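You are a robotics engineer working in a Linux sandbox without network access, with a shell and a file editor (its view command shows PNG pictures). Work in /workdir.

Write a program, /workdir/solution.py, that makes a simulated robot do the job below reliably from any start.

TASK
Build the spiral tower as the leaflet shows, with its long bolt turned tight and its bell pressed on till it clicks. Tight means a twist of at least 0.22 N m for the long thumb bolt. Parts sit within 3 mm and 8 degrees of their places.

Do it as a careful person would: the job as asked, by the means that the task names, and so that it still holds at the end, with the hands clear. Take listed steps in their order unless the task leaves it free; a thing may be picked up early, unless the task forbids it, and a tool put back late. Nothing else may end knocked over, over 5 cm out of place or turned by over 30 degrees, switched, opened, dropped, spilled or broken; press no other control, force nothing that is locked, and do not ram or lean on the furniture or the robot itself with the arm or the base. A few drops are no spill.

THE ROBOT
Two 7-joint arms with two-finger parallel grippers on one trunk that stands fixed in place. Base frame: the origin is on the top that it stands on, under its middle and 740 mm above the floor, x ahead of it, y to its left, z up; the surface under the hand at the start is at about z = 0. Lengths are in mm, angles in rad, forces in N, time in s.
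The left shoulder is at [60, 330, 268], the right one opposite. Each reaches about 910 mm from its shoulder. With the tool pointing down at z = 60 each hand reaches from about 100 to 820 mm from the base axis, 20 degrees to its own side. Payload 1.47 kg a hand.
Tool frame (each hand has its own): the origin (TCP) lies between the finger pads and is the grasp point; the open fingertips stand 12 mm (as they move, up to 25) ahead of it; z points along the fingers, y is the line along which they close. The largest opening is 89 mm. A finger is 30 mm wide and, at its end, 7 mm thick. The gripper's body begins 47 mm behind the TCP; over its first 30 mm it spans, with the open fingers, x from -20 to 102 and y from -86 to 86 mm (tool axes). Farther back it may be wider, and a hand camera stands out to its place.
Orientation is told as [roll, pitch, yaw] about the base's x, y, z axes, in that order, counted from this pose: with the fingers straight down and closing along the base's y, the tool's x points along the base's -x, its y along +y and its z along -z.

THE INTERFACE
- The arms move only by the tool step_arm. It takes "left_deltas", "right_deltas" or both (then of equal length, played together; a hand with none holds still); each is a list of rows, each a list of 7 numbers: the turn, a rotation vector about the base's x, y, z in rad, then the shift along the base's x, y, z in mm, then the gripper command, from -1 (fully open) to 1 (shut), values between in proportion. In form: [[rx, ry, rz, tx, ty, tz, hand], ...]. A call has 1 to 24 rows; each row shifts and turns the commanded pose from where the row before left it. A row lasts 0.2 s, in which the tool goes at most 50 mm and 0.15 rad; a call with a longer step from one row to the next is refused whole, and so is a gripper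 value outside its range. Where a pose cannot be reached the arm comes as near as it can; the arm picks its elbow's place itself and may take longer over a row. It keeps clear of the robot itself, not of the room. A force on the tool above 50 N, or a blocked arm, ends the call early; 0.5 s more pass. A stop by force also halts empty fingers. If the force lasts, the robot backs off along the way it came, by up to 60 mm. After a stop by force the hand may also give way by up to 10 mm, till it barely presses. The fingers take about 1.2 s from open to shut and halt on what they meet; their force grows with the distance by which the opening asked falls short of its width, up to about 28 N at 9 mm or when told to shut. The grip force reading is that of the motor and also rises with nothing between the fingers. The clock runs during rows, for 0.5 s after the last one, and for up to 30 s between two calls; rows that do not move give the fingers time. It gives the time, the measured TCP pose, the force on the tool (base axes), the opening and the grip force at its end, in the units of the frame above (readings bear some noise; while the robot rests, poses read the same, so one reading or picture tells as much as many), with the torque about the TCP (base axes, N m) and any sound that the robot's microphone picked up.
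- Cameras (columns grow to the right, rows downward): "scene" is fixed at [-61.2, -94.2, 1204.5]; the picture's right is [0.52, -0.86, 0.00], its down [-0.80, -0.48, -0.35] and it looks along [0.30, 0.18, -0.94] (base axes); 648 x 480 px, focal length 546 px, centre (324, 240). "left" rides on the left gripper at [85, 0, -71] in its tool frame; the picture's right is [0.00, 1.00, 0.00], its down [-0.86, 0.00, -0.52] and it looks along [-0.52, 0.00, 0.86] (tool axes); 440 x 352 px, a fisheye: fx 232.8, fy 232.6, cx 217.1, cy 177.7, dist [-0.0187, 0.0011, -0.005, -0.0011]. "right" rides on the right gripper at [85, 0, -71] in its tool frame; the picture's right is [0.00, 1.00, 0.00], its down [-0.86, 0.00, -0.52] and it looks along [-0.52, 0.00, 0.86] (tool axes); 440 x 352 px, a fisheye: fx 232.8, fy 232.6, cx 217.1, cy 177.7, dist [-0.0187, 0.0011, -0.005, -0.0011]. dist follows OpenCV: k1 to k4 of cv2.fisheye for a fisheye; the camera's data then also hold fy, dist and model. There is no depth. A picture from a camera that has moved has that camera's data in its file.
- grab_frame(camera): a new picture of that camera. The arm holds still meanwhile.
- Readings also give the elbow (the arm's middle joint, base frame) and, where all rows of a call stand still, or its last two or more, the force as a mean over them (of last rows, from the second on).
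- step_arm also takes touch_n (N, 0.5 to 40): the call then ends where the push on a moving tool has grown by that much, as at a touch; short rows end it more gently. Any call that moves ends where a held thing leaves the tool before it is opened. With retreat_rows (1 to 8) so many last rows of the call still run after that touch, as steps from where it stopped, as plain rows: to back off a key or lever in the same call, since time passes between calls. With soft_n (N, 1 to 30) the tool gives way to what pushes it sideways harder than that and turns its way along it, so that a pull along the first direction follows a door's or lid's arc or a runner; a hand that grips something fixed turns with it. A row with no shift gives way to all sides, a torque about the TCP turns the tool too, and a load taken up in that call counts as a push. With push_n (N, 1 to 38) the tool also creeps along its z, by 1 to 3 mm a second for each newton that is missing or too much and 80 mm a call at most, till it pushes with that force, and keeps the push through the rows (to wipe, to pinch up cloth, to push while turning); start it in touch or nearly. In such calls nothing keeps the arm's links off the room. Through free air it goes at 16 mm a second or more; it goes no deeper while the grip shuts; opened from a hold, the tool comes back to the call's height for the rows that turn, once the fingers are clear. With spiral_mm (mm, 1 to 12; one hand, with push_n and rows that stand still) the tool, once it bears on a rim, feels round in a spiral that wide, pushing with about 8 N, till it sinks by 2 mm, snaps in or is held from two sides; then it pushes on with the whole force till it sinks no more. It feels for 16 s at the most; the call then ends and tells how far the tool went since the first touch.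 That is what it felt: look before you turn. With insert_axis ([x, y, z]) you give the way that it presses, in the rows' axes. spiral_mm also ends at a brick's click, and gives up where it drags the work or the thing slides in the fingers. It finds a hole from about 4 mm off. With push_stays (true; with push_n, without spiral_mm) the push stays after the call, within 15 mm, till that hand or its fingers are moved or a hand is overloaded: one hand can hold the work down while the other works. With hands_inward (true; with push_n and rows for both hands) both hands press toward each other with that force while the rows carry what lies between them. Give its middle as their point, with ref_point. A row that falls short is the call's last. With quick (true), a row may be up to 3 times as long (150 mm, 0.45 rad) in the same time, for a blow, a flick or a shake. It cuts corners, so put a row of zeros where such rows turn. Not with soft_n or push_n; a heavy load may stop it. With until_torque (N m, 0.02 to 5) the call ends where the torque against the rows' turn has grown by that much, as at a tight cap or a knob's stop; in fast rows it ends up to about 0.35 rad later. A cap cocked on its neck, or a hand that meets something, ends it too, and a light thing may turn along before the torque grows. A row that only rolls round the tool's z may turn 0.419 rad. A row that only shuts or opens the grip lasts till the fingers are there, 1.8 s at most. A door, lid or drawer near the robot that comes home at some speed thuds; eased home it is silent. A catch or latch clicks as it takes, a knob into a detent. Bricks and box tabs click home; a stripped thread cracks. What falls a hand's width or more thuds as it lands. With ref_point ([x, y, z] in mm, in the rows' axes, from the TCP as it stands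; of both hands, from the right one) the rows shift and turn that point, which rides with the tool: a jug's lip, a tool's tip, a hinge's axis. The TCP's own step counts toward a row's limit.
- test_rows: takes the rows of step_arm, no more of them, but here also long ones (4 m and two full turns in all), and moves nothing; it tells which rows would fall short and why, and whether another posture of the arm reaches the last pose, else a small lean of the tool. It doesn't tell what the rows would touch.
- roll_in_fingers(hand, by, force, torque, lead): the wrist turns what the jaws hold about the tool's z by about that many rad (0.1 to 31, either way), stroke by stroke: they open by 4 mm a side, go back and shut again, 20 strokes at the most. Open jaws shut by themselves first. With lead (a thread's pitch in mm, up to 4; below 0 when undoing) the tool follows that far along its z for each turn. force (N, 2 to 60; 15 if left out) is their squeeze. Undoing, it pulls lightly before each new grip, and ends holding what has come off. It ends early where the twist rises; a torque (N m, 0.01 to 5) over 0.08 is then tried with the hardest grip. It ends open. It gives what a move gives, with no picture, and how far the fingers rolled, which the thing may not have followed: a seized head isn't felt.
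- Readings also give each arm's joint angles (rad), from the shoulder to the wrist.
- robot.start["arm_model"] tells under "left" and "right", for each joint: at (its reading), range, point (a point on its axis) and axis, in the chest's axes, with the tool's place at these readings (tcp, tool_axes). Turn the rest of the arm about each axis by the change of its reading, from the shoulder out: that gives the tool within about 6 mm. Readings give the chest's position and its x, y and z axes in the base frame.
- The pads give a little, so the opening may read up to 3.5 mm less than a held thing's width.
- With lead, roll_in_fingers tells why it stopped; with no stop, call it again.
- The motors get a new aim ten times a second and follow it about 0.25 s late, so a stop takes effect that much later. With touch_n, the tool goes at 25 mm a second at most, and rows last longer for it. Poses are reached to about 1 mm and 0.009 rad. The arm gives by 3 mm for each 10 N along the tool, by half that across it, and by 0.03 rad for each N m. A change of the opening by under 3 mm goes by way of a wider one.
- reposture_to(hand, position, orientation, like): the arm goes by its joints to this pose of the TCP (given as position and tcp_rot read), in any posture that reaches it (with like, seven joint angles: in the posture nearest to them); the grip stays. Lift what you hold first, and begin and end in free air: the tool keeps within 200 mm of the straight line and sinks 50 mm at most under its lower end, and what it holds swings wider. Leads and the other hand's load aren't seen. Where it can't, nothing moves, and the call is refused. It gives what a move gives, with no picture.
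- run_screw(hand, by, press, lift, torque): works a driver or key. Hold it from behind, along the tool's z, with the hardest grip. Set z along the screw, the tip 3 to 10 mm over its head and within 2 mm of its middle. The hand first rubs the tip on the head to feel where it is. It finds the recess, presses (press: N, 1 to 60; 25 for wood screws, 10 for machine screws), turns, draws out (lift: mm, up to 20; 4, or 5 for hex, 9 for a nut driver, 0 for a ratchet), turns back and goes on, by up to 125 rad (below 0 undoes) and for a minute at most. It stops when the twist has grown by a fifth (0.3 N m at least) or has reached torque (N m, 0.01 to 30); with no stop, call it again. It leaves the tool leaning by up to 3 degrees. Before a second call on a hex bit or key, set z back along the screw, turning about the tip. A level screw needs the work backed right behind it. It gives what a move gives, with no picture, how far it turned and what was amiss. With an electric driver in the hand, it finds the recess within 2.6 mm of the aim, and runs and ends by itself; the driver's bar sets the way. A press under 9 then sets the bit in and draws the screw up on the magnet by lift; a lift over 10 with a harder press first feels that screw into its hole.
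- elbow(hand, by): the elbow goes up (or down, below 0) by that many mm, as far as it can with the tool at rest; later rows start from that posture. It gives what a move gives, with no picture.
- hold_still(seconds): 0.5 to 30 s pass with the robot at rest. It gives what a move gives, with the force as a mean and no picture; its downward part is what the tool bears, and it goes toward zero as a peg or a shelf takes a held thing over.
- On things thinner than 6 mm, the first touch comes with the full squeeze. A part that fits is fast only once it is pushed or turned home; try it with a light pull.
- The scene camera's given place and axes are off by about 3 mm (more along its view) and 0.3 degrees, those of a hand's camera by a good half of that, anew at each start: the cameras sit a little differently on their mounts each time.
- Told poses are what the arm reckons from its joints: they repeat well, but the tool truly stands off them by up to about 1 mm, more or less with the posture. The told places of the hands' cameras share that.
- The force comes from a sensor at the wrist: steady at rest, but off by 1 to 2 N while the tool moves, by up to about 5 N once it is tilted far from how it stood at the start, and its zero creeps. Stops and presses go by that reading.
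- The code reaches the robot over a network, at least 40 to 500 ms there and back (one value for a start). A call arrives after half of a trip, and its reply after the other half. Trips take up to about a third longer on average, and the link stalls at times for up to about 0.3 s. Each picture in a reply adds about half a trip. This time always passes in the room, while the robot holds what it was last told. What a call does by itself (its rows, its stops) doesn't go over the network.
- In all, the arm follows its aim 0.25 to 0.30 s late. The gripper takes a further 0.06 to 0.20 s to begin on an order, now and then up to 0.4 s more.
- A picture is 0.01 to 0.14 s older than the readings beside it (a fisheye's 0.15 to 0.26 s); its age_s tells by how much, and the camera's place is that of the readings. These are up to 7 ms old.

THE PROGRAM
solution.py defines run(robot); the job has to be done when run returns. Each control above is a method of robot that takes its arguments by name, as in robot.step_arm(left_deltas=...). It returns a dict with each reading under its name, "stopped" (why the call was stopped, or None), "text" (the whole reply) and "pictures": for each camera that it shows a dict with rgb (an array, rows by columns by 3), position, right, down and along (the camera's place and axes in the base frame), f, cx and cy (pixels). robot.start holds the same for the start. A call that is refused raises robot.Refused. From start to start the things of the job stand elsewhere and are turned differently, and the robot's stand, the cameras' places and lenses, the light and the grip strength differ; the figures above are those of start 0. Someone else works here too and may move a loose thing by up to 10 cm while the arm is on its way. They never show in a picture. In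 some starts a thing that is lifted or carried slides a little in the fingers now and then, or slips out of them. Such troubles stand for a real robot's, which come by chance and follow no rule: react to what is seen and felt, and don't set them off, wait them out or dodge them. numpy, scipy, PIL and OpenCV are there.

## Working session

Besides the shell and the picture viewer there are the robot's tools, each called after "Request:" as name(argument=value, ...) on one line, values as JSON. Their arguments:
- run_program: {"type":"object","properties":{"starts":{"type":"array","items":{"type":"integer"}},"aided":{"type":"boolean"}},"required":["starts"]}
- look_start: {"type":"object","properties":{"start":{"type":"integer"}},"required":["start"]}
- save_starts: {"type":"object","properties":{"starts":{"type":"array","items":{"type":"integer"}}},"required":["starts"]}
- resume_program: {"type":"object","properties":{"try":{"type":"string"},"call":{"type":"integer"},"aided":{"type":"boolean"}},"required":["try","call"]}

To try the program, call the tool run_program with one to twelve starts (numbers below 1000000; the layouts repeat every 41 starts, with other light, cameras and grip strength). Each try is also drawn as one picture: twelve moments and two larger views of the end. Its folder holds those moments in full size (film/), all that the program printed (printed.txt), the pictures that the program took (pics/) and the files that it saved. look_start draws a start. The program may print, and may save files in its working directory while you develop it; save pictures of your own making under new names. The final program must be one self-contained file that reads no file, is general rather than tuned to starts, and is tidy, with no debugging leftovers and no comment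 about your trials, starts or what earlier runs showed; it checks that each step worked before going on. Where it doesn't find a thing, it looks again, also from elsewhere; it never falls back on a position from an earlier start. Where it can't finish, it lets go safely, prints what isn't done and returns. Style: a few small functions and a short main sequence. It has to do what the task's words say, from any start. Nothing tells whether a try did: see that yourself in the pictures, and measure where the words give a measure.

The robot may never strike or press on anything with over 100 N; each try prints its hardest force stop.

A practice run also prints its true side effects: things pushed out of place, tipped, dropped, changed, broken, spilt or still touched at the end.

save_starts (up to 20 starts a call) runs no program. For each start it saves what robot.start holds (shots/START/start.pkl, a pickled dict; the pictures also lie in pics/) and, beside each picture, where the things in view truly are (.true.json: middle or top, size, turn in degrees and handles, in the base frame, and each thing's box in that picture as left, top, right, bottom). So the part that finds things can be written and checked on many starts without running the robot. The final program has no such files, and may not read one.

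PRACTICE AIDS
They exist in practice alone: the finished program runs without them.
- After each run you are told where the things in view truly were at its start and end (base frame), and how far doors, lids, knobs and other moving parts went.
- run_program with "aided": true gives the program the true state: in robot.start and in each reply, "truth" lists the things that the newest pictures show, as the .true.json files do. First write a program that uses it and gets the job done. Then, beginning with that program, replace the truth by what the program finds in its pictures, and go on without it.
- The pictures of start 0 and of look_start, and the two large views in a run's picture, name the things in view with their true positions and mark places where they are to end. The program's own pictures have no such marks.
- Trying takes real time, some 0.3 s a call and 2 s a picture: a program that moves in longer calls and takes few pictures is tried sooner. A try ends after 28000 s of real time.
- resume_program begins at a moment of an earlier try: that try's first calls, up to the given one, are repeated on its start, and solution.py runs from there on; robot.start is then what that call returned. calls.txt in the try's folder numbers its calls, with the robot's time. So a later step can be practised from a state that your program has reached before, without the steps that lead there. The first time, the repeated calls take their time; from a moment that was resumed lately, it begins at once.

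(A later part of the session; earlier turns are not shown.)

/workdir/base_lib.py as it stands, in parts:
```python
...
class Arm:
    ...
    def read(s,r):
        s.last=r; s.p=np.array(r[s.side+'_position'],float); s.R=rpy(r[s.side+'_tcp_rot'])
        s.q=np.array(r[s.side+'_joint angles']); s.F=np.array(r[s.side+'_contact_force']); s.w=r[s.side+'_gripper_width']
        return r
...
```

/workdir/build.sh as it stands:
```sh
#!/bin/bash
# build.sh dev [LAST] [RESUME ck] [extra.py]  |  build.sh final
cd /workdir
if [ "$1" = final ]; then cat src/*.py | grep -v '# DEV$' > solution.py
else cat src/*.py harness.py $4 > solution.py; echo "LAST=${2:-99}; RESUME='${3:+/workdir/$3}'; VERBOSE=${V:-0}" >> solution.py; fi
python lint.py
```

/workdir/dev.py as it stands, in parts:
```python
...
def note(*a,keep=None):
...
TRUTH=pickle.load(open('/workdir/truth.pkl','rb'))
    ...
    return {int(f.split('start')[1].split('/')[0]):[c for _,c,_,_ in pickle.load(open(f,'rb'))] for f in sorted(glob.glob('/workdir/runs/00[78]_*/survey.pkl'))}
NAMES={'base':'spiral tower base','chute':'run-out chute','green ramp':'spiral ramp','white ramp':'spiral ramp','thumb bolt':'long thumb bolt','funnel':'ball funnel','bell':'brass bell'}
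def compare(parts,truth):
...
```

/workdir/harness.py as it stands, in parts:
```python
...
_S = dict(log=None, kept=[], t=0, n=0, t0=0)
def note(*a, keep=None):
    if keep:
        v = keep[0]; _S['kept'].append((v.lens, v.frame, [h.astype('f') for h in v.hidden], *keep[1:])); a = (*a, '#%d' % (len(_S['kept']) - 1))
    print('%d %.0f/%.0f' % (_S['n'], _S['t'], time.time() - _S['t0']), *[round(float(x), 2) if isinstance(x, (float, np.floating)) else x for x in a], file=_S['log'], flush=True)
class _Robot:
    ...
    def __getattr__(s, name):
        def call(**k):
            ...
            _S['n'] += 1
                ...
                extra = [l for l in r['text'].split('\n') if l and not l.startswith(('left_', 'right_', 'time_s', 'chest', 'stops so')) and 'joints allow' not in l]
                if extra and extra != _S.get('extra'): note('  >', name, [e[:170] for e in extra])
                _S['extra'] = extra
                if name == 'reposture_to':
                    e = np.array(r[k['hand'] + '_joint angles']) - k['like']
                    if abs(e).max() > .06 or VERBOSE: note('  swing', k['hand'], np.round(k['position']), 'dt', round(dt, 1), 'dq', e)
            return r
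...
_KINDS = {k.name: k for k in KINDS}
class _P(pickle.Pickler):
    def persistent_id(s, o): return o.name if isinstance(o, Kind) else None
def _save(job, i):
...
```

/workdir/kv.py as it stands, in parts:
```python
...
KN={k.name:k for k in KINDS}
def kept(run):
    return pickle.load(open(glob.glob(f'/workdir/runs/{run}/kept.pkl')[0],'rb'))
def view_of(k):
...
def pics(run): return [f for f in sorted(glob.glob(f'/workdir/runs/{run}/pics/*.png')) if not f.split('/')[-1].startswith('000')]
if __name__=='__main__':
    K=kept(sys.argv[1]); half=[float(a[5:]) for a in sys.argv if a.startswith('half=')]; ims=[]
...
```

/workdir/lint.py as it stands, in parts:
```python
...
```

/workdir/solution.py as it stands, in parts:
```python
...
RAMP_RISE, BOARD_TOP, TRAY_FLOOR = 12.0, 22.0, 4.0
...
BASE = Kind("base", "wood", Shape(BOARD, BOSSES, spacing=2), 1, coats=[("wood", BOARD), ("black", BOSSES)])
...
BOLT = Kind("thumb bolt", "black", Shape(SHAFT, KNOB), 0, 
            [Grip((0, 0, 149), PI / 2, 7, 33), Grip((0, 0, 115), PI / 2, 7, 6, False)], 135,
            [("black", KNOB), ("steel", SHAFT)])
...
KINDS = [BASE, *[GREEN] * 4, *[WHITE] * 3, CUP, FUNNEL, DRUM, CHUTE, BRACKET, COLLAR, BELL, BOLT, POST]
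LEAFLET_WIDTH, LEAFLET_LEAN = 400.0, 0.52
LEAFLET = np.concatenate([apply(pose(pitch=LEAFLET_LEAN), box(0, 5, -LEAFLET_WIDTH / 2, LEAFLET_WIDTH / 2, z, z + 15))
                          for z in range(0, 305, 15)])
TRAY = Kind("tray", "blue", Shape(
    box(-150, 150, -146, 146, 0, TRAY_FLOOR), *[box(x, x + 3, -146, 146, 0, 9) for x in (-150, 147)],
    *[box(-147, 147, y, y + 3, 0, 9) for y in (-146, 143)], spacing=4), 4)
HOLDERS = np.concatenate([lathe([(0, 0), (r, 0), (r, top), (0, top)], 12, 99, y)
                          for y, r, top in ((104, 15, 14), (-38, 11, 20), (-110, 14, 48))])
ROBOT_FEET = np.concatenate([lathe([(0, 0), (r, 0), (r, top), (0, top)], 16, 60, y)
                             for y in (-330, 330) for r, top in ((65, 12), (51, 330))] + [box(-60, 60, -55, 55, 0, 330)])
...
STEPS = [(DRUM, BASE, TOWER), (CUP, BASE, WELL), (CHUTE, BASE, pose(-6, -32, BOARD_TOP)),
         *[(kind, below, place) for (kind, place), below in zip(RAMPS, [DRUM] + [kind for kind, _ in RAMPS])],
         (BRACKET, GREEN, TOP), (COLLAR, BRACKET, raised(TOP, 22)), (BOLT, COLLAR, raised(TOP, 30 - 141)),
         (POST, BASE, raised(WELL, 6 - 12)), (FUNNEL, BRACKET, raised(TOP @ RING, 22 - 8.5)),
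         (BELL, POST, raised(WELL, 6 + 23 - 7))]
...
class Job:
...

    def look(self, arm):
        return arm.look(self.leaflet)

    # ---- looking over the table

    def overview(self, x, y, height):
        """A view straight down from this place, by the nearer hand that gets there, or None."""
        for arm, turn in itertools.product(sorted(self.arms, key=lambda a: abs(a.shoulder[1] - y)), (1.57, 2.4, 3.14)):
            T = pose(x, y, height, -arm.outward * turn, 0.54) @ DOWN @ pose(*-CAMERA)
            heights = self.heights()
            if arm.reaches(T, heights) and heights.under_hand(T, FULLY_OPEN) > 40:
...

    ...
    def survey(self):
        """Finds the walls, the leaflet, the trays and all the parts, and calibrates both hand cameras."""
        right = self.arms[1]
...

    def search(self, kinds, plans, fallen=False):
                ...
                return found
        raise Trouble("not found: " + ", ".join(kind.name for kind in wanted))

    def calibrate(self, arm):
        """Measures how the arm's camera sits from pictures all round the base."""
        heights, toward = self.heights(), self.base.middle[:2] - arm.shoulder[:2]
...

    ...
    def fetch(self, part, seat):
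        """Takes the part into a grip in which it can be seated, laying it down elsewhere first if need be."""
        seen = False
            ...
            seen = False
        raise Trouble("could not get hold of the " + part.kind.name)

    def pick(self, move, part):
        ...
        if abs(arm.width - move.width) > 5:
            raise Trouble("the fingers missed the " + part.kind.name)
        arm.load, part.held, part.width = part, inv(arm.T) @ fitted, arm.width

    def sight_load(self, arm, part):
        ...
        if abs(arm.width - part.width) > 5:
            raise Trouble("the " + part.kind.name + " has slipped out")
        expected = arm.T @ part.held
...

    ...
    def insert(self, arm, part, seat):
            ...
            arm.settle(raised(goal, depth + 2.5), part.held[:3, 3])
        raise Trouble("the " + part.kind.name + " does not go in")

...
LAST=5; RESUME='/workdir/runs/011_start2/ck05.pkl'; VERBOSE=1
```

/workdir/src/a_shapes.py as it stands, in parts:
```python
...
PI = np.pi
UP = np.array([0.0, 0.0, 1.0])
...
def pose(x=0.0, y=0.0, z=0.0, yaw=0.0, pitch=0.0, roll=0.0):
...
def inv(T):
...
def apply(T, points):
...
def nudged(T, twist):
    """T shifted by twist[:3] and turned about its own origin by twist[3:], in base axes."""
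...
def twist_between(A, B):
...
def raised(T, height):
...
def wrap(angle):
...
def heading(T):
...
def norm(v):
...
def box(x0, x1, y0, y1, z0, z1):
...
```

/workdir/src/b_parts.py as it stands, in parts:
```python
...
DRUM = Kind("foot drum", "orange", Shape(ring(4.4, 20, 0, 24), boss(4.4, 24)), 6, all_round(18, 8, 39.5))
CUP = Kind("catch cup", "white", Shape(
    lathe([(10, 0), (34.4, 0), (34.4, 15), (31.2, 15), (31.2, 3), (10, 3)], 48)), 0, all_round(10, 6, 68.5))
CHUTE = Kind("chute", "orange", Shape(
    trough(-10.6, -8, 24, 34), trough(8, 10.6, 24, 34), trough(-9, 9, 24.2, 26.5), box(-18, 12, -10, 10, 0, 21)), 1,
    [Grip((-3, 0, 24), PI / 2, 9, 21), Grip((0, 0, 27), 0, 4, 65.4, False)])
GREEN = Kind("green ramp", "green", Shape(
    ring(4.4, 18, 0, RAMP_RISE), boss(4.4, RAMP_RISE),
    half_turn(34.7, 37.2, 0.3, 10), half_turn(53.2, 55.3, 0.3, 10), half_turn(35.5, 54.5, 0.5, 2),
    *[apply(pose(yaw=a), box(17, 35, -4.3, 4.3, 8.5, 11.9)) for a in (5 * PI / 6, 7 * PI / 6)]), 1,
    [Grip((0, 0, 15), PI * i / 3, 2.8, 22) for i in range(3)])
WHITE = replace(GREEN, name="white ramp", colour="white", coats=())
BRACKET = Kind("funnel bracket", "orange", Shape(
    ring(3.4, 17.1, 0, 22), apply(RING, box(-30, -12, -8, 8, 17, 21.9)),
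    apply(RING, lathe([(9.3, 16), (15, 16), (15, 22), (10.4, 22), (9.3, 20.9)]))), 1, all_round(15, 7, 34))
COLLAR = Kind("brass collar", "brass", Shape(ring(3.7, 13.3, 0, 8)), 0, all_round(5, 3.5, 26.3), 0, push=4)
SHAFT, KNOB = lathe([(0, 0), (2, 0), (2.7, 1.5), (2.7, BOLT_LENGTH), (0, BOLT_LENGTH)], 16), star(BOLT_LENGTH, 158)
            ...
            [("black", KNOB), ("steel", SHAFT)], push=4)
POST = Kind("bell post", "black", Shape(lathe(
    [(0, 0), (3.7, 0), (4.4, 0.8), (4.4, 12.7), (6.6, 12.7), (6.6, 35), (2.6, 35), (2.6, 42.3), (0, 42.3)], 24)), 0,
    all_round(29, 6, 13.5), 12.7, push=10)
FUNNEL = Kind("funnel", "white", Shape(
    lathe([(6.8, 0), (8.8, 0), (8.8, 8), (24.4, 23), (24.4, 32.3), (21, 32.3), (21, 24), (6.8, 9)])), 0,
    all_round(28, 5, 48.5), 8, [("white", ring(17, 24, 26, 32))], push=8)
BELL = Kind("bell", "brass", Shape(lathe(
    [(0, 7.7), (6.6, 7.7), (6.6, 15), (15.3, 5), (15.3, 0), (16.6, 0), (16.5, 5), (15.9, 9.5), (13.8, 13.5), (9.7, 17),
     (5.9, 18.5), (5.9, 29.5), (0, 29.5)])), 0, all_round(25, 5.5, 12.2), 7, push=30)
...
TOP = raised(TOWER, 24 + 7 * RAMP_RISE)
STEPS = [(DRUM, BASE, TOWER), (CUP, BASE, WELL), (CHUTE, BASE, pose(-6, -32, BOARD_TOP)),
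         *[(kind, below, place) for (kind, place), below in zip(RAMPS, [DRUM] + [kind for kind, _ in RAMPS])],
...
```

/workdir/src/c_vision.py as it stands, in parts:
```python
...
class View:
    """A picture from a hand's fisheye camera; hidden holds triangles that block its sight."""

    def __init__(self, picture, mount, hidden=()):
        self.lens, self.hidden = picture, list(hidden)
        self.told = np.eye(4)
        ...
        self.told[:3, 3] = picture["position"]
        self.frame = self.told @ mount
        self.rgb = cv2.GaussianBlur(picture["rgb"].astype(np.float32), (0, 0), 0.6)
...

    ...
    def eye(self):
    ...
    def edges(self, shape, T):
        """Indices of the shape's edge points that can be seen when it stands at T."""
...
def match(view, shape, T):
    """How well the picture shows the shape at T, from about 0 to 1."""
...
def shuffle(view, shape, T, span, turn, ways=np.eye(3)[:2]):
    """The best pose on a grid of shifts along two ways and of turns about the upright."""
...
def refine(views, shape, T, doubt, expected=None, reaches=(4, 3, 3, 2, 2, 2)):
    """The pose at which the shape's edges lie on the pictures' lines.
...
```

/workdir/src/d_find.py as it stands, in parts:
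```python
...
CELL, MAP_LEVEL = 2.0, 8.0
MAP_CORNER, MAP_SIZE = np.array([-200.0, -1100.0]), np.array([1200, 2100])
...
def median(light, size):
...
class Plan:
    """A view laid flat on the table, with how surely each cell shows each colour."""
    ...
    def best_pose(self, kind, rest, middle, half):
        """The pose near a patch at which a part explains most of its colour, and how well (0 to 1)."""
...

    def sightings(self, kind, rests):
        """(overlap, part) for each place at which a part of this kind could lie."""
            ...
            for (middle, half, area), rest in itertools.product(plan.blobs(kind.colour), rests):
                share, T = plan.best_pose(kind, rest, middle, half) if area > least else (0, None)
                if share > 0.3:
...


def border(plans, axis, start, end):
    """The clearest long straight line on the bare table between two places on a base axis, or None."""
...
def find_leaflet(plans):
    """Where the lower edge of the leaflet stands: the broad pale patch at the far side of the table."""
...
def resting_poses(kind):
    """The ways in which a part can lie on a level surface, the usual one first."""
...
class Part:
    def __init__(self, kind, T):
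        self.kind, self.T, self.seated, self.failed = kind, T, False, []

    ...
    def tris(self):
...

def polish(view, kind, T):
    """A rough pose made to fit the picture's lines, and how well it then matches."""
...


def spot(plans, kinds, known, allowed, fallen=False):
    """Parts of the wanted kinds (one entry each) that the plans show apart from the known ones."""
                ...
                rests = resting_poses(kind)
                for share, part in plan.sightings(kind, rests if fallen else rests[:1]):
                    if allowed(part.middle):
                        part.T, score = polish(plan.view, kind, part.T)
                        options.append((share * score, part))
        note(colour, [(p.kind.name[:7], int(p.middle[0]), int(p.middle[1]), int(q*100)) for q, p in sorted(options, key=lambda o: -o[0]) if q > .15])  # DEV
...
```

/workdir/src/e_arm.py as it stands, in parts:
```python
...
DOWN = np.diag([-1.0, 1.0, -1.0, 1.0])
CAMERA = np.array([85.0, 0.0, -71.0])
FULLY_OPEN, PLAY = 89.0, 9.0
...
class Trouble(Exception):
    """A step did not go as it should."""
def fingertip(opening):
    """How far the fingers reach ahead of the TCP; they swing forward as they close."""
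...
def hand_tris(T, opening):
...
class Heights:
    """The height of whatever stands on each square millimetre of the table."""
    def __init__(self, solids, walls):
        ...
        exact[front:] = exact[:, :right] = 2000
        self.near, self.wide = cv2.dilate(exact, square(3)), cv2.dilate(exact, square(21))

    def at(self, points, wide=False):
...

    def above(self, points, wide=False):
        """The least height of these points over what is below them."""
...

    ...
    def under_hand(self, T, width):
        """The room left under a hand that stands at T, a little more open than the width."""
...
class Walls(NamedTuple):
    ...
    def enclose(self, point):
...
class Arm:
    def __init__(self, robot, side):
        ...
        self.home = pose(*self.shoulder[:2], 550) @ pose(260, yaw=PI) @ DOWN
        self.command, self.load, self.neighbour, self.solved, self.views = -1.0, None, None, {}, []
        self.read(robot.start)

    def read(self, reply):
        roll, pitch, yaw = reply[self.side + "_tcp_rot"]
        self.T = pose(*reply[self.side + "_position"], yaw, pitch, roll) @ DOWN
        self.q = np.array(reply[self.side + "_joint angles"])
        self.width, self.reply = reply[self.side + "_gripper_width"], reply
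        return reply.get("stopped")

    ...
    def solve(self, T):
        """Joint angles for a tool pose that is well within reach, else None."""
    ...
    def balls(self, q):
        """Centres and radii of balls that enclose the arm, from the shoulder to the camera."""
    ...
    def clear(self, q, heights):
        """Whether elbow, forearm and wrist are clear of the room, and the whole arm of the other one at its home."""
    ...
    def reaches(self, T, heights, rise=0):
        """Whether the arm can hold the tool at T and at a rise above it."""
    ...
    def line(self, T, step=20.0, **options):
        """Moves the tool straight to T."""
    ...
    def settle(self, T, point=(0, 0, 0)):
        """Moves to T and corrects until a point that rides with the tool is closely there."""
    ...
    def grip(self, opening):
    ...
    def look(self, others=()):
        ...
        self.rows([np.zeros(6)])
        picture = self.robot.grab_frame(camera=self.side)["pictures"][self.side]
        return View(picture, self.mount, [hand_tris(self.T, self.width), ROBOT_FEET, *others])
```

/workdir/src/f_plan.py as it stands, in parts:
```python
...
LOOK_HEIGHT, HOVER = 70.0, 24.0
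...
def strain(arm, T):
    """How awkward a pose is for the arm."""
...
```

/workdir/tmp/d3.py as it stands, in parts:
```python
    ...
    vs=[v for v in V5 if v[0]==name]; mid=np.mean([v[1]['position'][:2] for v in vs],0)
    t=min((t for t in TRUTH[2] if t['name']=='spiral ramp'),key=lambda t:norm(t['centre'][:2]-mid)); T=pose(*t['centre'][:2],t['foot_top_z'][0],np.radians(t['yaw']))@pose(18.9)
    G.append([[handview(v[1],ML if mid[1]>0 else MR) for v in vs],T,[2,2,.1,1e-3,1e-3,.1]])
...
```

```bash
cd /workdir && cat > src/g_job.py <<'E'


# ---------------------------------------------------------------- the bench and what stands on it

class Bench:
    def __init__(self, robot):
        self.robot, self.arms = robot, [Arm(robot, "left"), Arm(robot, "right")]
        for arm, other in (self.arms, self.arms[::-1]):
            arm.neighbour = other.balls(other.solve(other.home))
        self.parts, self.base, self.leaflet = [], None, []
        self.walls, self.fixtures = Walls(-470, 800, 665), [apply(pose(475, y), LEAFLET) for y in (-220, 0, 220)]

    def heights(self, without=None):
        return Heights([ROBOT_FEET, *self.fixtures, *[part.tris for part in self.parts if part is not without]], self.walls)

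    def built(self):
        return [part for part in self.parts if part.seated]

    def go(self, arm, goal):
        """Sends the other arm home and this one to a pose."""
        for mover, T in [(other, other.home) for other in self.arms if other is not arm] + [(arm, goal)]:
            away = twist_between(mover.T, T)
            if norm(away[:3]) > 8 or norm(away[3:]) > 0.1:
                mover.go(T, self.heights(without=mover.load))

    def look(self, arm, without=None):
        return arm.look(self.leaflet + [part.tris for part in self.built() if part is not without])

    def overview(self, x, y, height, arms=None, turns=(1.57, 2.4, 3.14, -2.4, -1.57)):
        """A view straight down from this place, by the nearer hand that gets there, or None."""
        heights = self.heights()
        for turn, arm in itertools.product(turns, arms or sorted(self.arms, key=lambda a: abs(a.shoulder[1] - y))):
            T = pose(x, y, height, -arm.outward * turn, 0.54) @ DOWN @ pose(*-CAMERA)
            if arm.reaches(T, heights) and heights.under_hand(T, FULLY_OPEN) > 50:
                self.go(arm, T)
                arm.grip(FULLY_OPEN)
                return self.look(arm)
        return None

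    def sweep(self, x, height):
        """Views along the whole table; both hands look at its middle, where their fingers hide something."""
        left, right = self.arms
        rows = self.walls.right + np.linspace(170, 1070, 6)
        places = [(y, right) for y in rows[rows < 90]] + [(y, left) for y in rows[rows > -180][::-1]]
        return [view for view in (self.overview(x, y, height, [arm]) for y, arm in places) if view]

    def outlooks(self, views, near):
        """One set of views after the other, each from new places."""
        yield views
        for turns in [(1.57, 2.4, 3.14, 0.8), (-1.57, -2.4, -0.8)] if near is not None else ():
            yield [self.overview(np.clip(near[0], 200, 520), near[1], 290, turns=turns)]
        for x, height in ((290, 270), (470, 330), (380, 340)):
            yield self.sweep(x, height)

    def search(self, kinds, views, lost=None):
        """Parts of these kinds that are not known yet, or the one that is lost."""
        found, wanted = [], list(kinds)
        known, heights = [part for part in self.parts if part is not lost], self.heights(without=lost)
        for tries, views in enumerate(self.outlooks(views, lost and lost.middle)):
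            plans = [Plan(view) for view in views if view]
            for part in spot(plans, wanted, known + found, heights, fallen=bool(lost or tries)):
                wanted.remove(part.kind)
                found.append(part)
            if not wanted:
                return found
        raise Trouble("not found: " + ", ".join(kind.name for kind in wanted))

    def survey(self):
        """Finds the walls, the leaflet, the trays and all the parts, and calibrates both hand cameras."""
        right = self.arms[1]
        first = View(self.robot.start["pictures"]["right"], right, [hand_tris(right.T, right.width), ROBOT_FEET])
        self.walls = self.walls._replace(right=border([Plan(first)], 1, -440, -1000) or self.walls.right)
        views = self.sweep(380, 340)
        self.map_room(views)
        self.parts = [self.base] = self.search([BASE], views)
        for arm in self.arms:
            self.calibrate(arm)
        for view in views:
            view.frame = view.told @ view.arm.mount
        for tray in spot([Plan(view) for view in views], [TRAY, TRAY], [], self.heights()):
            T = refine(views, TRAY.shape, pose(*tray.T[:2, 3], 0, wrap(4 * heading(tray.T)) / 4), [5, 5, 0.1, 1e-3, 1e-3, 0.05])
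            self.fixtures += [apply(T, TRAY.shape.tris)] + [apply(T, HOLDERS)] * int(T[1, 3] < self.base.T[1, 3])
            note("tray", T[:2, 3], heading(T))  # DEV
        self.parts = self.parts + self.search(KINDS[1:], views)

    def map_room(self, views):
        stand = find_leaflet([Plan(view) for view in views])
        self.fixtures = [apply(stand, LEAFLET)]
        self.leaflet = [apply(stand @ pose(pitch=LEAFLET_LEAN), box(-5, 5, -208, 208, -5, 315))]
        for view in views:
            view.hidden += self.leaflet
        plans = [Plan(view) for view in views]
        self.walls = Walls(border(plans, 1, -440, -1000) or self.walls.right, border(plans, 1, 380, 1000) or 800,
                           border(plans, 0, 620, 900) or self.walls.front)
        note("walls", np.array(self.walls), stand[:2, 3])  # DEV

    def calibrate(self, arm):
        """Measures how the arm's camera sits from pictures all round the base."""
        heights, toward = self.heights(), self.base.middle[:2] - arm.shoulder[:2]
        middle = arm.shoulder[:2] + toward * np.clip(norm(toward), 300, 620) / norm(toward)
        middle[0] = min(middle[0], 380)
        bearing, views = np.arctan2(*(middle - arm.shoulder[:2])[::-1]), []
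        for turn, z in ((0.7, 190), (2.3, 120), (4.0, 190), (5.6, 120)):
            T = pose(*middle, z, bearing + turn) @ DOWN
            if arm.reaches(T, heights) and heights.under_hand(T, FULLY_OPEN) > 30:
                self.go(arm, T)
                views.append(self.look(arm))
        arm.mount, self.base.T = calibrate(views, BASE.shape, self.base.T)
        note("mount", arm.side, twist_between(np.eye(4), arm.mount) * [1, 1, 1, 57, 57, 57], self.base.T[:3, 3], heading(self.base.T), np.array([match(v, BASE.shape, self.base.T) for v in views]))  # DEV

    def refind(self, part, views=()):
        """Finds a part anew that is not where it was."""
        part.lost = True
        T = self.search([part.kind], views, part)[0].T
        if part is self.base:
            self.move_base(T @ pose(yaw=PI * (bool(self.built()) and abs(wrap(heading(T) - heading(part.T))) > PI / 2)))
        else:
            part.T = T
        part.lost = False
        note("refound", part.kind.name, part.T[:3, 3], part.T[:3, 2])  # DEV

    def move_base(self, T):
        shift = T @ inv(self.base.T)
        for part in [self.base, *self.built()]:
            part.T = shift @ part.T

    def track_base(self, view):
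        """Follows the base, which gives a little when parts are pushed onto it."""
        T = refine([view], BASE.shape, shuffle(view, BASE.shape, self.base.T, 7, 0.03), [3, 3, 0.05, 1e-3, 1e-3, 0.05])
        note("base", match(view, BASE.shape, T), len(view.edges(BASE.shape, T)), twist_between(self.base.T, T)[[0, 1, 5]] * [1, 1, 57])  # DEV
        if match(view, BASE.shape, T) < 0.35:
            self.base.lost = True
            raise Trouble("the base has moved")
        self.move_base(T)

    def locate(self, arm, part):
        """Fits a loose part's pose to a close view; tells whether it was there."""
        view, shape = self.look(arm), part.kind.shape
        drop = self.heights(without=part).floor(part.middle) - apply(part.T, shape.corners)[:, 2].min()
        options = []
        for T in [raised(part.T, drop)] + [part.T] * int(abs(drop) > 1):
            flat = polish(view, part.kind, T, 7)
            free = refine([view], shape, flat, [3, 3, 2.5, 0.06, 0.06, 0.1], reaches=(6, 5, 4, 4, 3, 3, 2, 2))
            options += [(match(view, shape, T) - doubt - 0.01 * len(options), T) for T, doubt in ((flat, 0), (free, 0.04))]
        score, T = max(options, key=lambda option: option[0])
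        note("locate", part.kind.name, np.array([o[0] for o in options]), T[:3, 3], twist_between(part.T, T), keep=(view, part.kind.name, T))  # DEV
        if score < 0.38:
            self.refind(part, [view])
        else:
            part.T = T @ pose(yaw=np.arctan2(T[2, 1], T[2, 0])) if not part.kind.turns and abs(T[2, 2]) < 0.9 else T
        return score >= 0.38
E
cat > src/h_work.py <<'E'


# ---------------------------------------------------------------- handling parts

def plan(bench, part, seat):
    maps = bench.heights(), bench.heights(without=part)
    move = direct_move(part, seat, bench.arms, *maps) or staging_move(part, seat, bench.arms, *maps)
    if move is None:
        raise Trouble("no grip suits the " + part.kind.name)
    note("plan", move.arm.side, move.cost, move.fits, move.hold[:3, 3], move.hold[:3, 2], move.goal[:3, 3])  # DEV
    return move


def fetch(bench, part, seat):
    """Takes the part into a grip in which it can be seated, laying it down elsewhere first if need be."""
    seen = False
    for _ in range(10):
        part.move = move = plan(bench, part, seat)
        arm, above = move.arm, raised(part.T @ move.hold, LOOK_HEIGHT)
        away = twist_between(arm.T, above)
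        if not seen or norm(away[:3]) > 15 or norm(away[3:]) > 0.25:
            bench.go(arm, above)
            arm.grip(FULLY_OPEN)
            seen = bench.locate(arm, part)
            continue
        pick(bench, move, part)
        if move.fits:
            return arm
        lay(bench, arm, move.goal)
        seen = False
    raise Trouble("could not get hold of the " + part.kind.name)


def pick(bench, move, part):
    """Closes the hand on a part and measures how it lies in the fingers."""
    arm, T, kind = move.arm, part.T @ move.hold, part.kind
    arm.grip(move.width + PLAY)
    arm.move(raised(T, 50))
    arm.move(raised(T, 14), touch_n=8)
    arm.settle(raised(T, 14))
    stopped = arm.line(T, 2, touch_n=8)
    note("down", stopped and stopped[:50], twist_between(T, arm.T))  # DEV
    if arm.T[2, 3] > T[2, 3] + 3.5:
        raise Trouble("the fingers met something at the " + kind.name)
    arm.grip(0)
    view = bench.look(arm)
    flat = part.T[2, 2] > 0.9999
    fitted = refine([view], kind.shape, shuffle(view, kind.shape, part.T, 3, 0.06 * bool(kind.turns)),
                    [2, 2, 0.2, 0.01, 0.01, 0.1] if flat else [2, 2, 1, 0.03, 0.03, 0.1])
    note("gripped", arm.width, match(view, kind.shape, fitted), twist_between(part.T, fitted), keep=(view, kind.name, fitted))  # DEV
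    if abs(arm.width - move.width) > 5 or match(view, kind.shape, fitted) < 0.25:
        raise Trouble("the fingers missed the " + kind.name)
    arm.load, part.T, part.origin = part, fitted, fitted
    part.held, part.width = inv(arm.T) @ fitted, arm.width


def sight_load(bench, arm):
    """Takes a picture and corrects how the part lies in the fingers, in which it may have slid."""
    part, shape = arm.load, arm.load.kind.shape
    view = bench.look(arm)
    if abs(arm.width - part.width) > 5:
        raise Trouble("the " + part.kind.name + " has slipped out")
    expected = arm.T @ part.held
    T = shuffle(view, shape, expected, 5, 0, np.array([UP, 0.1 * arm.T[:3, 1]]))
    part.T = refine([view], shape, T, [0.4, 0.4, 3, 0.02, 0.02, 0.03] if part.kind is not BOLT else [3, 3, 0.7, 0.02, 0.02, 0.1], expected)
    note("in hand", arm.width, match(view, shape, part.T), twist_between(expected, part.T), keep=(view, part.kind.name, part.T))  # DEV
    part.held = inv(arm.T) @ part.T
    view.hidden.append(part.tris)
    return view


def release(arm):
    part, arm.load = arm.load, None
    part.T = arm.T @ part.held
    arm.grip(part.width + PLAY + 2)
    arm.move(raised(arm.T, 35))


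def lay(bench, arm, place):
    """Sets the held part down gently."""
    part = arm.load
    bench.go(arm, raised(place, HOVER + 30) @ inv(part.held))
    sight_load(bench, arm)
    arm.move(raised(place, 7) @ inv(part.held), touch_n=5)
    arm.line(raised(place, -1) @ inv(part.held), 1.5, touch_n=3)
    release(arm)
    part.T = place


def aim(bench, arm, receiver, place):
    """The seat's pose, from a view that shows the held part, the base and the part that receives it."""
    view = sight_load(bench, arm)
    bench.track_base(view)
    view.hidden = [tris for tris in view.hidden if not np.array_equal(tris.shape, receiver.tris.shape) or norm(tris[0, 0] - receiver.tris[0, 0]) > 10]
    T = refine([view], receiver.kind.shape, receiver.T, [1, 1, 0.05, 1e-3, 1e-3, 0.015], reaches=(3, 3, 2, 2, 2))
    note("aim", match(view, receiver.kind.shape, T), len(view.edges(receiver.kind.shape, T)), twist_between(receiver.T, T)[[0, 1, 5]] * [1, 1, 57], keep=(view, receiver.kind.name, T))  # DEV
    return T @ inv(receiver.T) @ bench.base.T @ place


def insert(arm, seat):
    """Lowers the held part onto its seat, feeling round for it if it meets a rim; tells whether it is down."""
    part, kind = arm.load, arm.load.kind
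    goal, slack = seat @ inv(part.held), 12 if kind is BOLT else 2
    arm.settle(raised(goal, kind.socket + 3), part.held[:3, 3])
    stopped = arm.line(raised(goal, kind.socket - 14 if kind is BOLT else -kind.push / 3), 1.5, touch_n=kind.push)
    if kind is BOLT and not stopped:
        stopped = arm.line(goal, 3, touch_n=kind.push)
    left = twist_between(seat, arm.T @ part.held)
    note("insert", stopped and stopped[:60], left, arm.reply[arm.side + "_contact_force"])  # DEV
    if left[2] > slack and kind is not BOLT and abs(arm.width - part.width) < 5:
        arm.rows([np.zeros(6)] * 2, push_n=max(kind.push, 10), spiral_mm=3, insert_axis=[0, 0, -1])
        left = twist_between(seat, arm.T @ part.held)
        note("spiral", left)  # DEV
    return left[2] <= slack


def confirm(bench, arm, part, seat):
    """Looks whether a part that was let go sits on its seat."""
    view, shape = bench.look(arm), part.kind.shape
    fits = [refine([view], shape, raised(seat, z), [0.7, 0.7, 2, 0.03, 0.03, 0.03]) for z in (0, 5, 10)]
    part.T = max(fits, key=lambda T: match(view, shape, T))
    off = twist_between(seat, part.T)
    note("after", np.array([match(view, shape, T) for T in fits]), off, keep=(view, part.kind.name, part.T))  # DEV
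    if match(view, shape, part.T) < 0.3 or off[2] > (14 if part.kind is BOLT else 3) or norm(off[:2]) > 3:
        raise Trouble("the " + part.kind.name + " does not sit on its seat")


def fit(bench, kind, onto, place):
    """Fetches a part of this kind and seats it."""
    if bench.base.lost:
        bench.refind(bench.base)
    receiver = max((p for p in [bench.base, *bench.built()] if p.kind is onto), key=lambda p: p.T[2, 3])
    part = min((p for p in bench.parts if p.kind is kind and not p.seated),
               key=lambda p: (not p.failed, norm(p.middle - bench.base.middle)))
    if part.lost:
        bench.refind(part)
    arm = fetch(bench, part, bench.base.T @ place)
    move = best_seating(part.move._replace(hold=inv(part.held)), kind, bench.base.T @ place, bench.heights(without=part))
    place = inv(bench.base.T) @ (move or part.move).goal
    for _ in range(3):
        bench.go(arm, raised(bench.base.T @ place, kind.socket + HOVER) @ inv(part.held))
        seat = aim(bench, arm, receiver, place)
        if insert(arm, seat):
            release(arm)
            confirm(bench, arm, part, seat)
            part.T, part.seated = bench.base.T @ place, True
            return
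        arm.move(raised(seat, kind.socket + HOVER) @ inv(part.held))
    raise Trouble("the " + kind.name + " does not go in")


def tighten(bench):
    """Takes the bolt's knob from above and turns it until the twist is well over what the task asks."""
    bolt = next(part for part in bench.built() if part.kind is BOLT)
    heights = bench.heights()
    grips = [(arm, pose(*bolt.T[:3, 3], i * PI / 6) @ pose(z=BOLT_LENGTH + 12 + 5 + fingertip(33)) @ DOWN)
             for arm in bench.arms for i in range(12)]
    arm, T = min(((arm, T) for arm, T in grips if arm.reaches(T, heights, 50)),
                 key=lambda grip: strain(*grip) + abs(grip[0].solve(grip[1])[6]))
    bench.go(arm, raised(T, 45))
    arm.grip(50)
    view = bench.look(arm, without=bolt)
    bench.track_base(view)
    note("knob", keep=(view, "thumb bolt", bolt.T))  # DEV
    arm.move(T, touch_n=8)
    for _ in range(6):
        arm.read(bench.robot.roll_in_fingers(hand=arm.side, by=25, force=15, torque=0.3, lead=1.0))
        note("roll", arm.reply["stopped"], arm.T[:3, 3], arm.width, [k for k in arm.reply if k not in bench.robot.start])  # DEV
        view = bench.look(arm, without=bolt); note("knob", keep=(view, "thumb bolt", bolt.T))  # DEV
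        if arm.reply["stopped"]:
            break
    arm.grip(50)
    arm.move(raised(arm.T, 45))
    bench.track_base(bench.look(arm))


def recover(bench):
    """After a trouble: notes a part that has dropped, puts back one that is still held, and frees the fingers."""
    for arm in bench.arms:
        arm.rows([np.zeros(6)] * 2)
        part = arm.load
        if part and abs(arm.width - part.width) > 5:
            arm.load, part.lost = None, True
            part.T = pose(*(arm.T @ part.held)[:2, 3]) @ resting_poses(part.kind)[0]
        elif part:
            lay(bench, arm, part.origin)
        if arm.command > 0.99:
            arm.grip(arm.width + PLAY)


def attempt(bench, action, *arguments):
    """Does a step, recovering and trying again where it goes wrong."""
    for tries_left in range(5, -1, -1):
        try:
            return action(bench, *arguments)
        except Trouble as trouble:
            note("TROUBLE", trouble)  # DEV
            for part in bench.parts:
                part.failed, part.move = part.failed + [part.move] * (part.move is not None and not part.seated), None
            recover(bench)
            if not tries_left:
                raise


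def run(robot):
    bench = Bench(robot)
    bench.survey()
    for step in STEPS:
        attempt(bench, fit, *step)
        if step[0] is BOLT:
            attempt(bench, tighten)
E
python - <<'E'
s=open('/workdir/src/d_find.py').read()
s=s.replace("self.kind, self.T, self.seated, self.failed = kind, T, False, []","self.kind, self.T, self.seated, self.lost = kind, T, False, False\n        self.move, self.failed = None, []")
a=s.index('def polish'); b=s.index('def spot')
s=s[:a]+'''def polish(view, kind, T, span=5):
    """A rough pose, shifted and turned on the level until it fits the picture's lines."""
    turn = 0.02 if kind in (BASE, BOLT, TRAY) else 0.12 * bool(kind.turns or T[2, 2] < 0.9)
    return refine([view], kind.shape, shuffle(view, kind.shape, T, span, turn), [3, 3, 0.05, 1e-3, 1e-3, 0.1])


'''+s[b:]
s=s.replace("def spot(plans, kinds, known, allowed, fallen=False):","def spot(plans, kinds, known, heights, fallen=False):")
s=s.replace('''                for share, part in plan.sightings(kind, rests if fallen else rests[:1]):
                    if allowed(part.middle):
                        part.T, score = polish(plan.view, kind, part.T)
                        options.append((share * score, part))''','''                for share, part in plan.sightings(kind, rests if fallen else rests[:1], heights):
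                    if heights.walls.enclose(part.middle):
                        part.T = polish(plan.view, kind, part.T)
                        options.append((share * match(plan.view, kind.shape, part.T), part))''')
s=s.replace('''    def sightings(self, kind, rests):''','''    def sightings(self, kind, rests, heights):''')
s=s.replace('''                share, T = plan.best_pose(kind, rest, middle, half) if area > least else (0, None)''','''                rest = raised(rest, heights.floor(middle * CELL + MAP_CORNER) * (kind not in (BASE, TRAY)))
                share, T = plan.best_pose(kind, rest, middle, half) if area > least else (0, None)''')
open('/workdir/src/d_find.py','w').write(s)
s=open('/workdir/src/e_arm.py').read()
s=s.replace('''        self.near, self.wide = cv2''','''        self.walls, self.near, self.wide = walls, cv2''')
s=s.replace('''    def above(self, points, wide=False):''','''    def floor(self, point):
        """The level on which a loose part lies here: that of the table, of a tray or of the base."""
        around = point[:2] + 12 * np.array(list(itertools.product((-1, 0, 1), repeat=2)))
        height = np.median(self.at(around))
        return 0.0 if height < 2 else TRAY_FLOOR if height < BOARD_TOP - 1 else BOARD_TOP

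    def above(self, points, wide=False):''')
s=s.replace("return View(picture, self.mount, [","return View(picture, self, [")
s=s.replace(", self.solved, self.views = -1.0, None, None, {}, []",", self.solved = -1.0, None, None, {}")
open('/workdir/src/e_arm.py','w').write(s)
s=open('/workdir/src/c_vision.py').read()
s=s.replace('''    def __init__(self, picture, mount, hidden=()):
        self.lens, self.hidden = picture, list(hidden)''','''    def __init__(self, picture, arm, hidden=()):
        self.lens, self.arm, self.hidden = picture, arm, list(hidden)''').replace("self.frame = self.told @ mount","self.frame = self.told @ arm.mount")
open('/workdir/src/c_vision.py','w').write(s)
s=open('/workdir/dev.py').read()
s+='''
import types
_View=View
def View_(c,M,hidden=()): return _View(c,types.SimpleNamespace(mount=M),hidden)
'''
open('/workdir/dev.py','w').write(s)
for f in ('kv.py','fitd.py'):
    s=open('/workdir/'+f).read().replace('=View(','=View_('); open('/workdir/'+f,'w').write(s)
E
cat > tmp/e2.py <<'E'
from kv import *
K=kept('011_start2')
for i,n in ((4,'foot drum'),(9,'catch cup'),(14,'chute'),(19,'green ramp'),(24,'white ramp')):
    v=view_of(K[i]); T=K[i][4]; T=pose(*T[:2,3],{19:46,24:58}.get(i,22),heading(T)); s=KN[n].shape
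    T=refine([v],s,T,[2,2,.05,1e-3,1e-3,.05]); m=match(v,s,T); v.hidden.append(apply(T,s.tris))
    B=polish(v,BASE,pose(343,-34,0,1.536)); print(n,round(m,2),round(match(v,BASE.shape,B),2),B[:2,3],(inv(B)@T)[:2,3],np.degrees(heading(inv(B)@T)).round(1))
E
python tmp/e2.py
```

```text
foot drum 0.54 0.79 [343.17 -33.52] [-40.17  13.4 ] -118.9
catch cup 0.78 0.74 [343.32 -33.42] [ 60.54 -32.26] -15.6
chute 0.62 0.58 [343.14 -35.13] [ -5.49 -32.05] -1.4
green ramp 0.5 0.69 [342.67 -35.33] [-38.18  12.68] 0.6
white ramp 0.53 0.67 [343.08 -35.05] [-38.26  11.18] 179.9
```

```bash
cd /workdir && python - <<'E'
def sub(f,*pairs):
    s=open(f).read()
    for a,b in pairs:
        assert a in s,(f,a); s=s.replace(a,b)
    open(f,'w').write(s)
open('sub.py','w').write('''def sub(f,*pairs):
    f='/workdir/'+f; s=open(f).read()
    for a,b in pairs:
        assert a in s,(f,a); s=s.replace(a,b)
    open(f,'w').write(s)
def between(f,a,b,new):
    f='/workdir/'+f; s=open(f).read(); i=s.index(a); j=s.index(b,i) if b else len(s); open(f,'w').write(s[:i]+new+s[j:])
''')
sub('src/b_parts.py',('pose(-6, -32','pose(-5, -32'),('box(-18, 12, -10','box(-19, 11, -10'))
sub('src/g_job.py',('''    def look(self, arm, without=None):
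        return arm.look(self.leaflet + [part.tris for part in self.built() if part is not without])
''','''    def look(self, arm):
        return arm.look(self.leaflet)

    def toward(self, part, view):
        """The view, knowing which other parts may stand in front of this one."""
        view = copy.copy(view)
        view.hidden = view.hidden + [other.tris for other in self.parts if other is not part and not other.lost
                                     and norm(other.middle[:2] - part.middle[:2]) < 170]
        return view
'''),('''        T = refine([view], BASE.shape, shuffle(''','''        view = self.toward(self.base, view)
        T = refine([view], BASE.shape, shuffle('''),
('view, shape = self.look(arm), part.kind.shape','view, shape = self.toward(part, self.look(arm)), part.kind.shape'),
('self.refind(part, [view])','self.refind(part, [self.look(arm)])'))
sub('src/h_work.py',('''    view.hidden = [tris for tris in view.hidden if not np.array_equal(tris.shape, receiver.tris.shape) or norm(tris[0, 0] - receiver.tris[0, 0]) > 10]
''','''    view = bench.toward(receiver, view)
'''),('''    view.hidden.append(part.tris)
''',''),('view, shape = bench.look(arm), part.kind.shape','view, shape = bench.toward(part, bench.look(arm)), part.kind.shape'),
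('bench.look(arm, without=bolt)','bench.look(arm)'),('''    view = bench.look(arm)
    flat =''','''    view = bench.toward(part, bench.look(arm))
    flat ='''))
s=open('harness.py').read()
s=s[:s.index('class _P(')]+'''def _save(b, i):
    st = dict(parts=[(p.kind.name, p.T, p.seated, p.lost) for p in b.parts], walls=tuple(b.walls), leaflet=b.leaflet, fixtures=b.fixtures,
              mounts=[a.mount for a in b.arms], n=_S['n'], step=i)
    pickle.dump(st, open('ck%02d.pkl' % i, 'wb')); note('=== step', i, _NAMES[i])
def _load(b, f):
    st = pickle.load(open(f, 'rb')); b.parts = []
    for n, T, s, lost in st['parts']: b.parts.append(Part(_KINDS[n], T)); b.parts[-1].seated = s; b.parts[-1].lost = lost
    b.base = [p for p in b.parts if p.kind is BASE][0]; b.walls = Walls(*st['walls']); b.leaflet = st['leaflet']; b.fixtures = st['fixtures']
    for a, m in zip(b.arms, st['mounts']): a.mount = m; a.command = float(np.clip(1 - 2 * a.width / 89, -1, 1))
    _S['n'] = st['n']; return st['step']
_TODO = [t for s in STEPS for t in [(fit, *s)] + [(tighten,)] * (s[0] is BOLT)]
_NAMES = [t[1].name if len(t) > 1 else 'tighten' for t in _TODO] + ['end']
def run(robot):
    _S['log'] = open('log.txt', 'w'); _S['t0'] = time.time()
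    if RESUME: robot.start.setdefault('arm_model', pickle.load(open(os.path.dirname(RESUME) + '/model.pkl', 'rb')))
    pickle.dump(robot.start['arm_model'], open('model.pkl', 'wb'))
    b = Bench(_Robot(robot)); i = first = 0
    try:
        if RESUME: i = first = _load(b, RESUME)
        else: attempt(b, Bench.survey)
        for i in range(first, min(LAST, len(_TODO))):
            _save(b, i); attempt(b, *_TODO[i])
        _save(b, max(first, min(LAST, len(_TODO))))
        EXTRA(b)
        for a in b.arms: b.go(a, a.home)
    except Exception as e:
        note(traceback.format_exc()); print('FAILED step', i, repr(e)[:200])
    pickle.dump(_S['kept'], open('kept.pkl', 'wb'))
if 'EXTRA' not in globals():
    def EXTRA(b): pass
'''
s=s.replace("_S['kept'].append((v.lens, v.frame, [h.astype('f') for h in v.hidden], *keep[1:]))","_S['kept'].append((v.lens, v.frame, [h.astype('f') for h in v.hidden], *keep[1:]))")
s=s.replace("if extra and extra != _S.get('extra'): note(","extra = [e for e in extra if 'changed by as much as was asked' not in e]\n                if extra and extra != _S.get('extra'): note(")
s=s.replace("abs(e).max() > .06 or VERBOSE","abs(e).max() > .4 or VERBOSE")
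open('harness.py','w').write(s)
E
cat > sim.py <<'E'
"""offline planner test: a kinematic robot with perfect sight. sim.py [starts]"""
from dev import *
import dev, kv, traceback
G=dev.__dict__; LOG=[]
def nt(*a,keep=None): LOG.append(a)
G['note']=nt
class Fake:
    class Refused(Exception): pass
    def __init__(s,n):
        s.start=pickle.load(open(f'/workdir/shots/{n}/start.pkl','rb')); s.st=dict(s.start); s.calls=0
        s.arms={k:Arm(s,k) for k in ('left','right')}; s.held={}
    def put(s,side,T,q=None):
        a=s.arms[side]; a.T=T; q=a.solve(T) if q is None else q
        if q is not None: a.q=np.array(q)
        s.st[side+'_position']=T[:3,3].copy(); s.st[side+'_tcp_rot']=Rotation.from_matrix((T@DOWN)[:3,:3]).as_euler('xyz'); s.st[side+'_joint angles']=a.q; s.calls+=1
        return dict(s.st)
    def step_arm(s,left_deltas=None,right_deltas=None,**k):
        side='left' if left_deltas else 'right'; T=s.arms[side].T
        for r in left_deltas or right_deltas: T=nudged(T,np.r_[r[3:6],r[:3]])
        s.st[side+'_gripper_width']=max((1-r[6])*44.5,s.held.get(side,0)); return s.put(side,T)
    def reposture_to(s,hand,position,orientation,like): return s.put(hand,pose(*position,*orientation[::-1])@DOWN,like)
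    def roll_in_fingers(s,hand,**k): return dict(s.st,stopped='tight')
KT={'spiral tower base':BASE,'foot drum':DRUM,'catch cup':CUP,'run-out chute':CHUTE,'funnel bracket':BRACKET,'brass collar':COLLAR,'ball funnel':FUNNEL,'bell post':POST,'long thumb bolt':BOLT,'brass bell':BELL}
def scene(b,n):
    ramps=[GREEN,WHITE]*4
    for t in TRUTH[n]:
        k=ramps.pop(0) if t['name']=='spiral ramp' and len(ramps)>1 else KT.get(t['name'])
        if k is None: continue
        R=pose(yaw=np.radians(t['yaw']))
        if k is BOLT: R=pose(yaw=np.radians(t['yaw']-90))@pose(pitch=np.radians(85))
        mid=(k.shape.corners.min(0)+k.shape.corners.max(0))/2; T=pose(*t['centre'][:2])@R@pose(*-mid)
        T=raised(T,(4 if t['foot_top_z'][0]>2 or t['tilt'] else 0)-apply(T,k.shape.corners)[:,2].min())
        b.parts.append(Part(k,T))
    b.base=[p for p in b.parts if p.kind is BASE][0]; P=np.concatenate([p.tris.reshape(-1,3) for p in b.parts])
    right=min(P[:,1].min()-35,-478); y=b.base.middle[1]+20
    near=P[abs(P[:,1]-y)<205]; x=np.clip(near[:,0].max()+5,480,540)
    for dy in (0,-20,20,-40,40,-60,60,-90,90):
        near=P[abs(P[:,1]-y-dy)<205]
        if near[:,0].max()<545: y+=dy; x=np.clip(near[:,0].max()+5,480,545); break
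    b.walls=Walls(right,right+1245,max(P[:,0].max()+25,670)); b.fixtures=[apply(pose(x,y),LEAFLET)]
def test(n):
    r=Fake(n); b=Bench(r); scene(b,n); LOG.clear(); out=[]
    def pick_(bench,move,part):
        arm=move.arm; arm.move(part.T@move.hold); r.held[arm.side]=move.width; arm.grip(0)
        arm.load,part.origin,part.held,part.width=part,part.T,inv(move.hold),arm.width
        if not move.fits: out.append(f'stage:{part.kind.name.split()[-1]}')
    def release_(arm,real=G['_release']): r.held[arm.side]=0; real(arm)
    def insert_(arm,seat): arm.move(seat@inv(arm.load.held)); return True
    G.update(pick=pick_,release=release_,insert=insert_,sight_load=lambda b,a:None,aim=lambda b,a,rec,place:b.base.T@place,confirm=lambda *a:None)
    b.locate=lambda a,p:True; b.look=lambda a:None; b.track_base=lambda v:None
    t0=time.time()
    for i,step in enumerate(STEPS):
        if not any(p.kind is step[0] and not p.seated for p in b.parts): continue
        try:
            G['fit'](b,*step)
            if step[0] is BOLT: G['tighten'](b)
        except Exception as e:
            p=[p for p in b.parts if p.kind is step[0] and not p.seated]; p=min(p,key=lambda p:norm(p.middle-b.base.middle)) if p else b.base
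            out.append(f'FAIL {i} {step[0].name} {p.middle[:2].round()} {e!r}')
            if not isinstance(e,Trouble): traceback.print_exc()
            if p is not b.base: p.T,p.seated=b.base.T@step[2],True
            for a in b.arms: a.load=None; r.held[a.side]=0; a.read(r.put(a.side,a.home))
    print(n,f'{time.time()-t0:.0f}s',*out,flush=True); return b
G['_release']=G['release']
if __name__=='__main__':
    for n in [int(a) for a in sys.argv[1:]] or range(31): test(n)
E
./build.sh dev; export OMP_NUM_THREADS=1; (python sim.py $(seq 0 2 30) > tmp/s0.txt 2>&1 & python sim.py $(seq 1 2 30) > tmp/s1.txt 2>&1; wait); cat tmp/s0.txt tmp/s1.txt | cut -c1-330
```

```text
Still running in the background as job /tmp/bash_jobs.1000/18b85a52e1a1 (pid 3484).
```

```bash
cd /workdir && cat tmp/s0.txt tmp/s1.txt | cut -c1-330
```

```text
0 10s stage:cup stage:ramp stage:ramp FAIL 12 thumb bolt [ 521. -474.] Trouble('no grip suits the thumb bolt')
2 9s stage:cup stage:ramp stage:ramp stage:funnel
4 26s stage:cup stage:ramp FAIL 10 funnel bracket [ 235. -426.] Trouble('there is no clear way') FAIL 12 thumb bolt [ 333. -226.] Trouble('no grip suits the thumb bolt')
6 16s stage:ramp FAIL 10 funnel bracket [ 620. -332.] Trouble('no grip suits the funnel bracket') stage:collar FAIL 12 thumb bolt [ 475. -420.] Trouble('no grip suits the thumb bolt') stage:post FAIL 14 funnel [ 620. -494.] Trouble('no grip suits the funnel')
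1 7s stage:chute stage:ramp stage:bracket FAIL 11 brass collar [ 487. -320.] Trouble('no grip suits the brass collar')
3 32s FAIL 0 foot drum [ 177. -333.] Trouble('there is no clear way') stage:cup stage:ramp stage:collar FAIL 12 thumb bolt [ 412. -362.] Trouble('no grip suits the thumb bolt') stage:post
5 27s FAIL 0 foot drum [ 197. -304.] Trouble('there is no clear way') stage:cup stage:chute stage:ramp stage:collar FAIL 12 thumb bolt [ 133. -609.] Trouble('no grip suits the thumb bolt')
7 13s FAIL 0 foot drum [ 284. -141.] Trouble('there is no clear way') stage:cup stage:ramp stage:ramp FAIL 12 thumb bolt [ 539. -299.] Trouble('no grip suits the thumb bolt')
9 16s stage:cup stage:ramp stage:bracket stage:collar FAIL 12 thumb bolt [ 537. -561.] Trouble('no grip suits the thumb bolt')
11 20s FAIL 0 foot drum [ 354. -377.] Trouble('there is no clear way') stage:cup FAIL 2 chute [ 580. -461.] Trouble('no grip suits the chute') stage:ramp stage:bracket FAIL 12 thumb bolt [ 448. -282.] Trouble('no grip suits the thumb bolt')
13 12s stage:cup stage:ramp stage:ramp FAIL 12 thumb bolt [ 136. -156.] Trouble('no grip suits the thumb bolt')
15 17s FAIL 0 foot drum [ 174. -565.] Trouble('there is no clear way') stage:chute FAIL 10 funnel bracket [ 610. -676.] Trouble('no grip suits the funnel bracket') FAIL 12 thumb bolt [ 248. -476.] Trouble('no grip suits the thumb bolt') stage:post
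17 18s stage:ramp stage:ramp FAIL 9 green ramp [636. 299.] Trouble('no grip suits the green ramp') stage:bracket stage:collar FAIL 12 thumb bolt [ 543. -302.] Trouble('no grip suits the thumb bolt')
19 13s stage:chute stage:ramp stage:post stage:funnel
```

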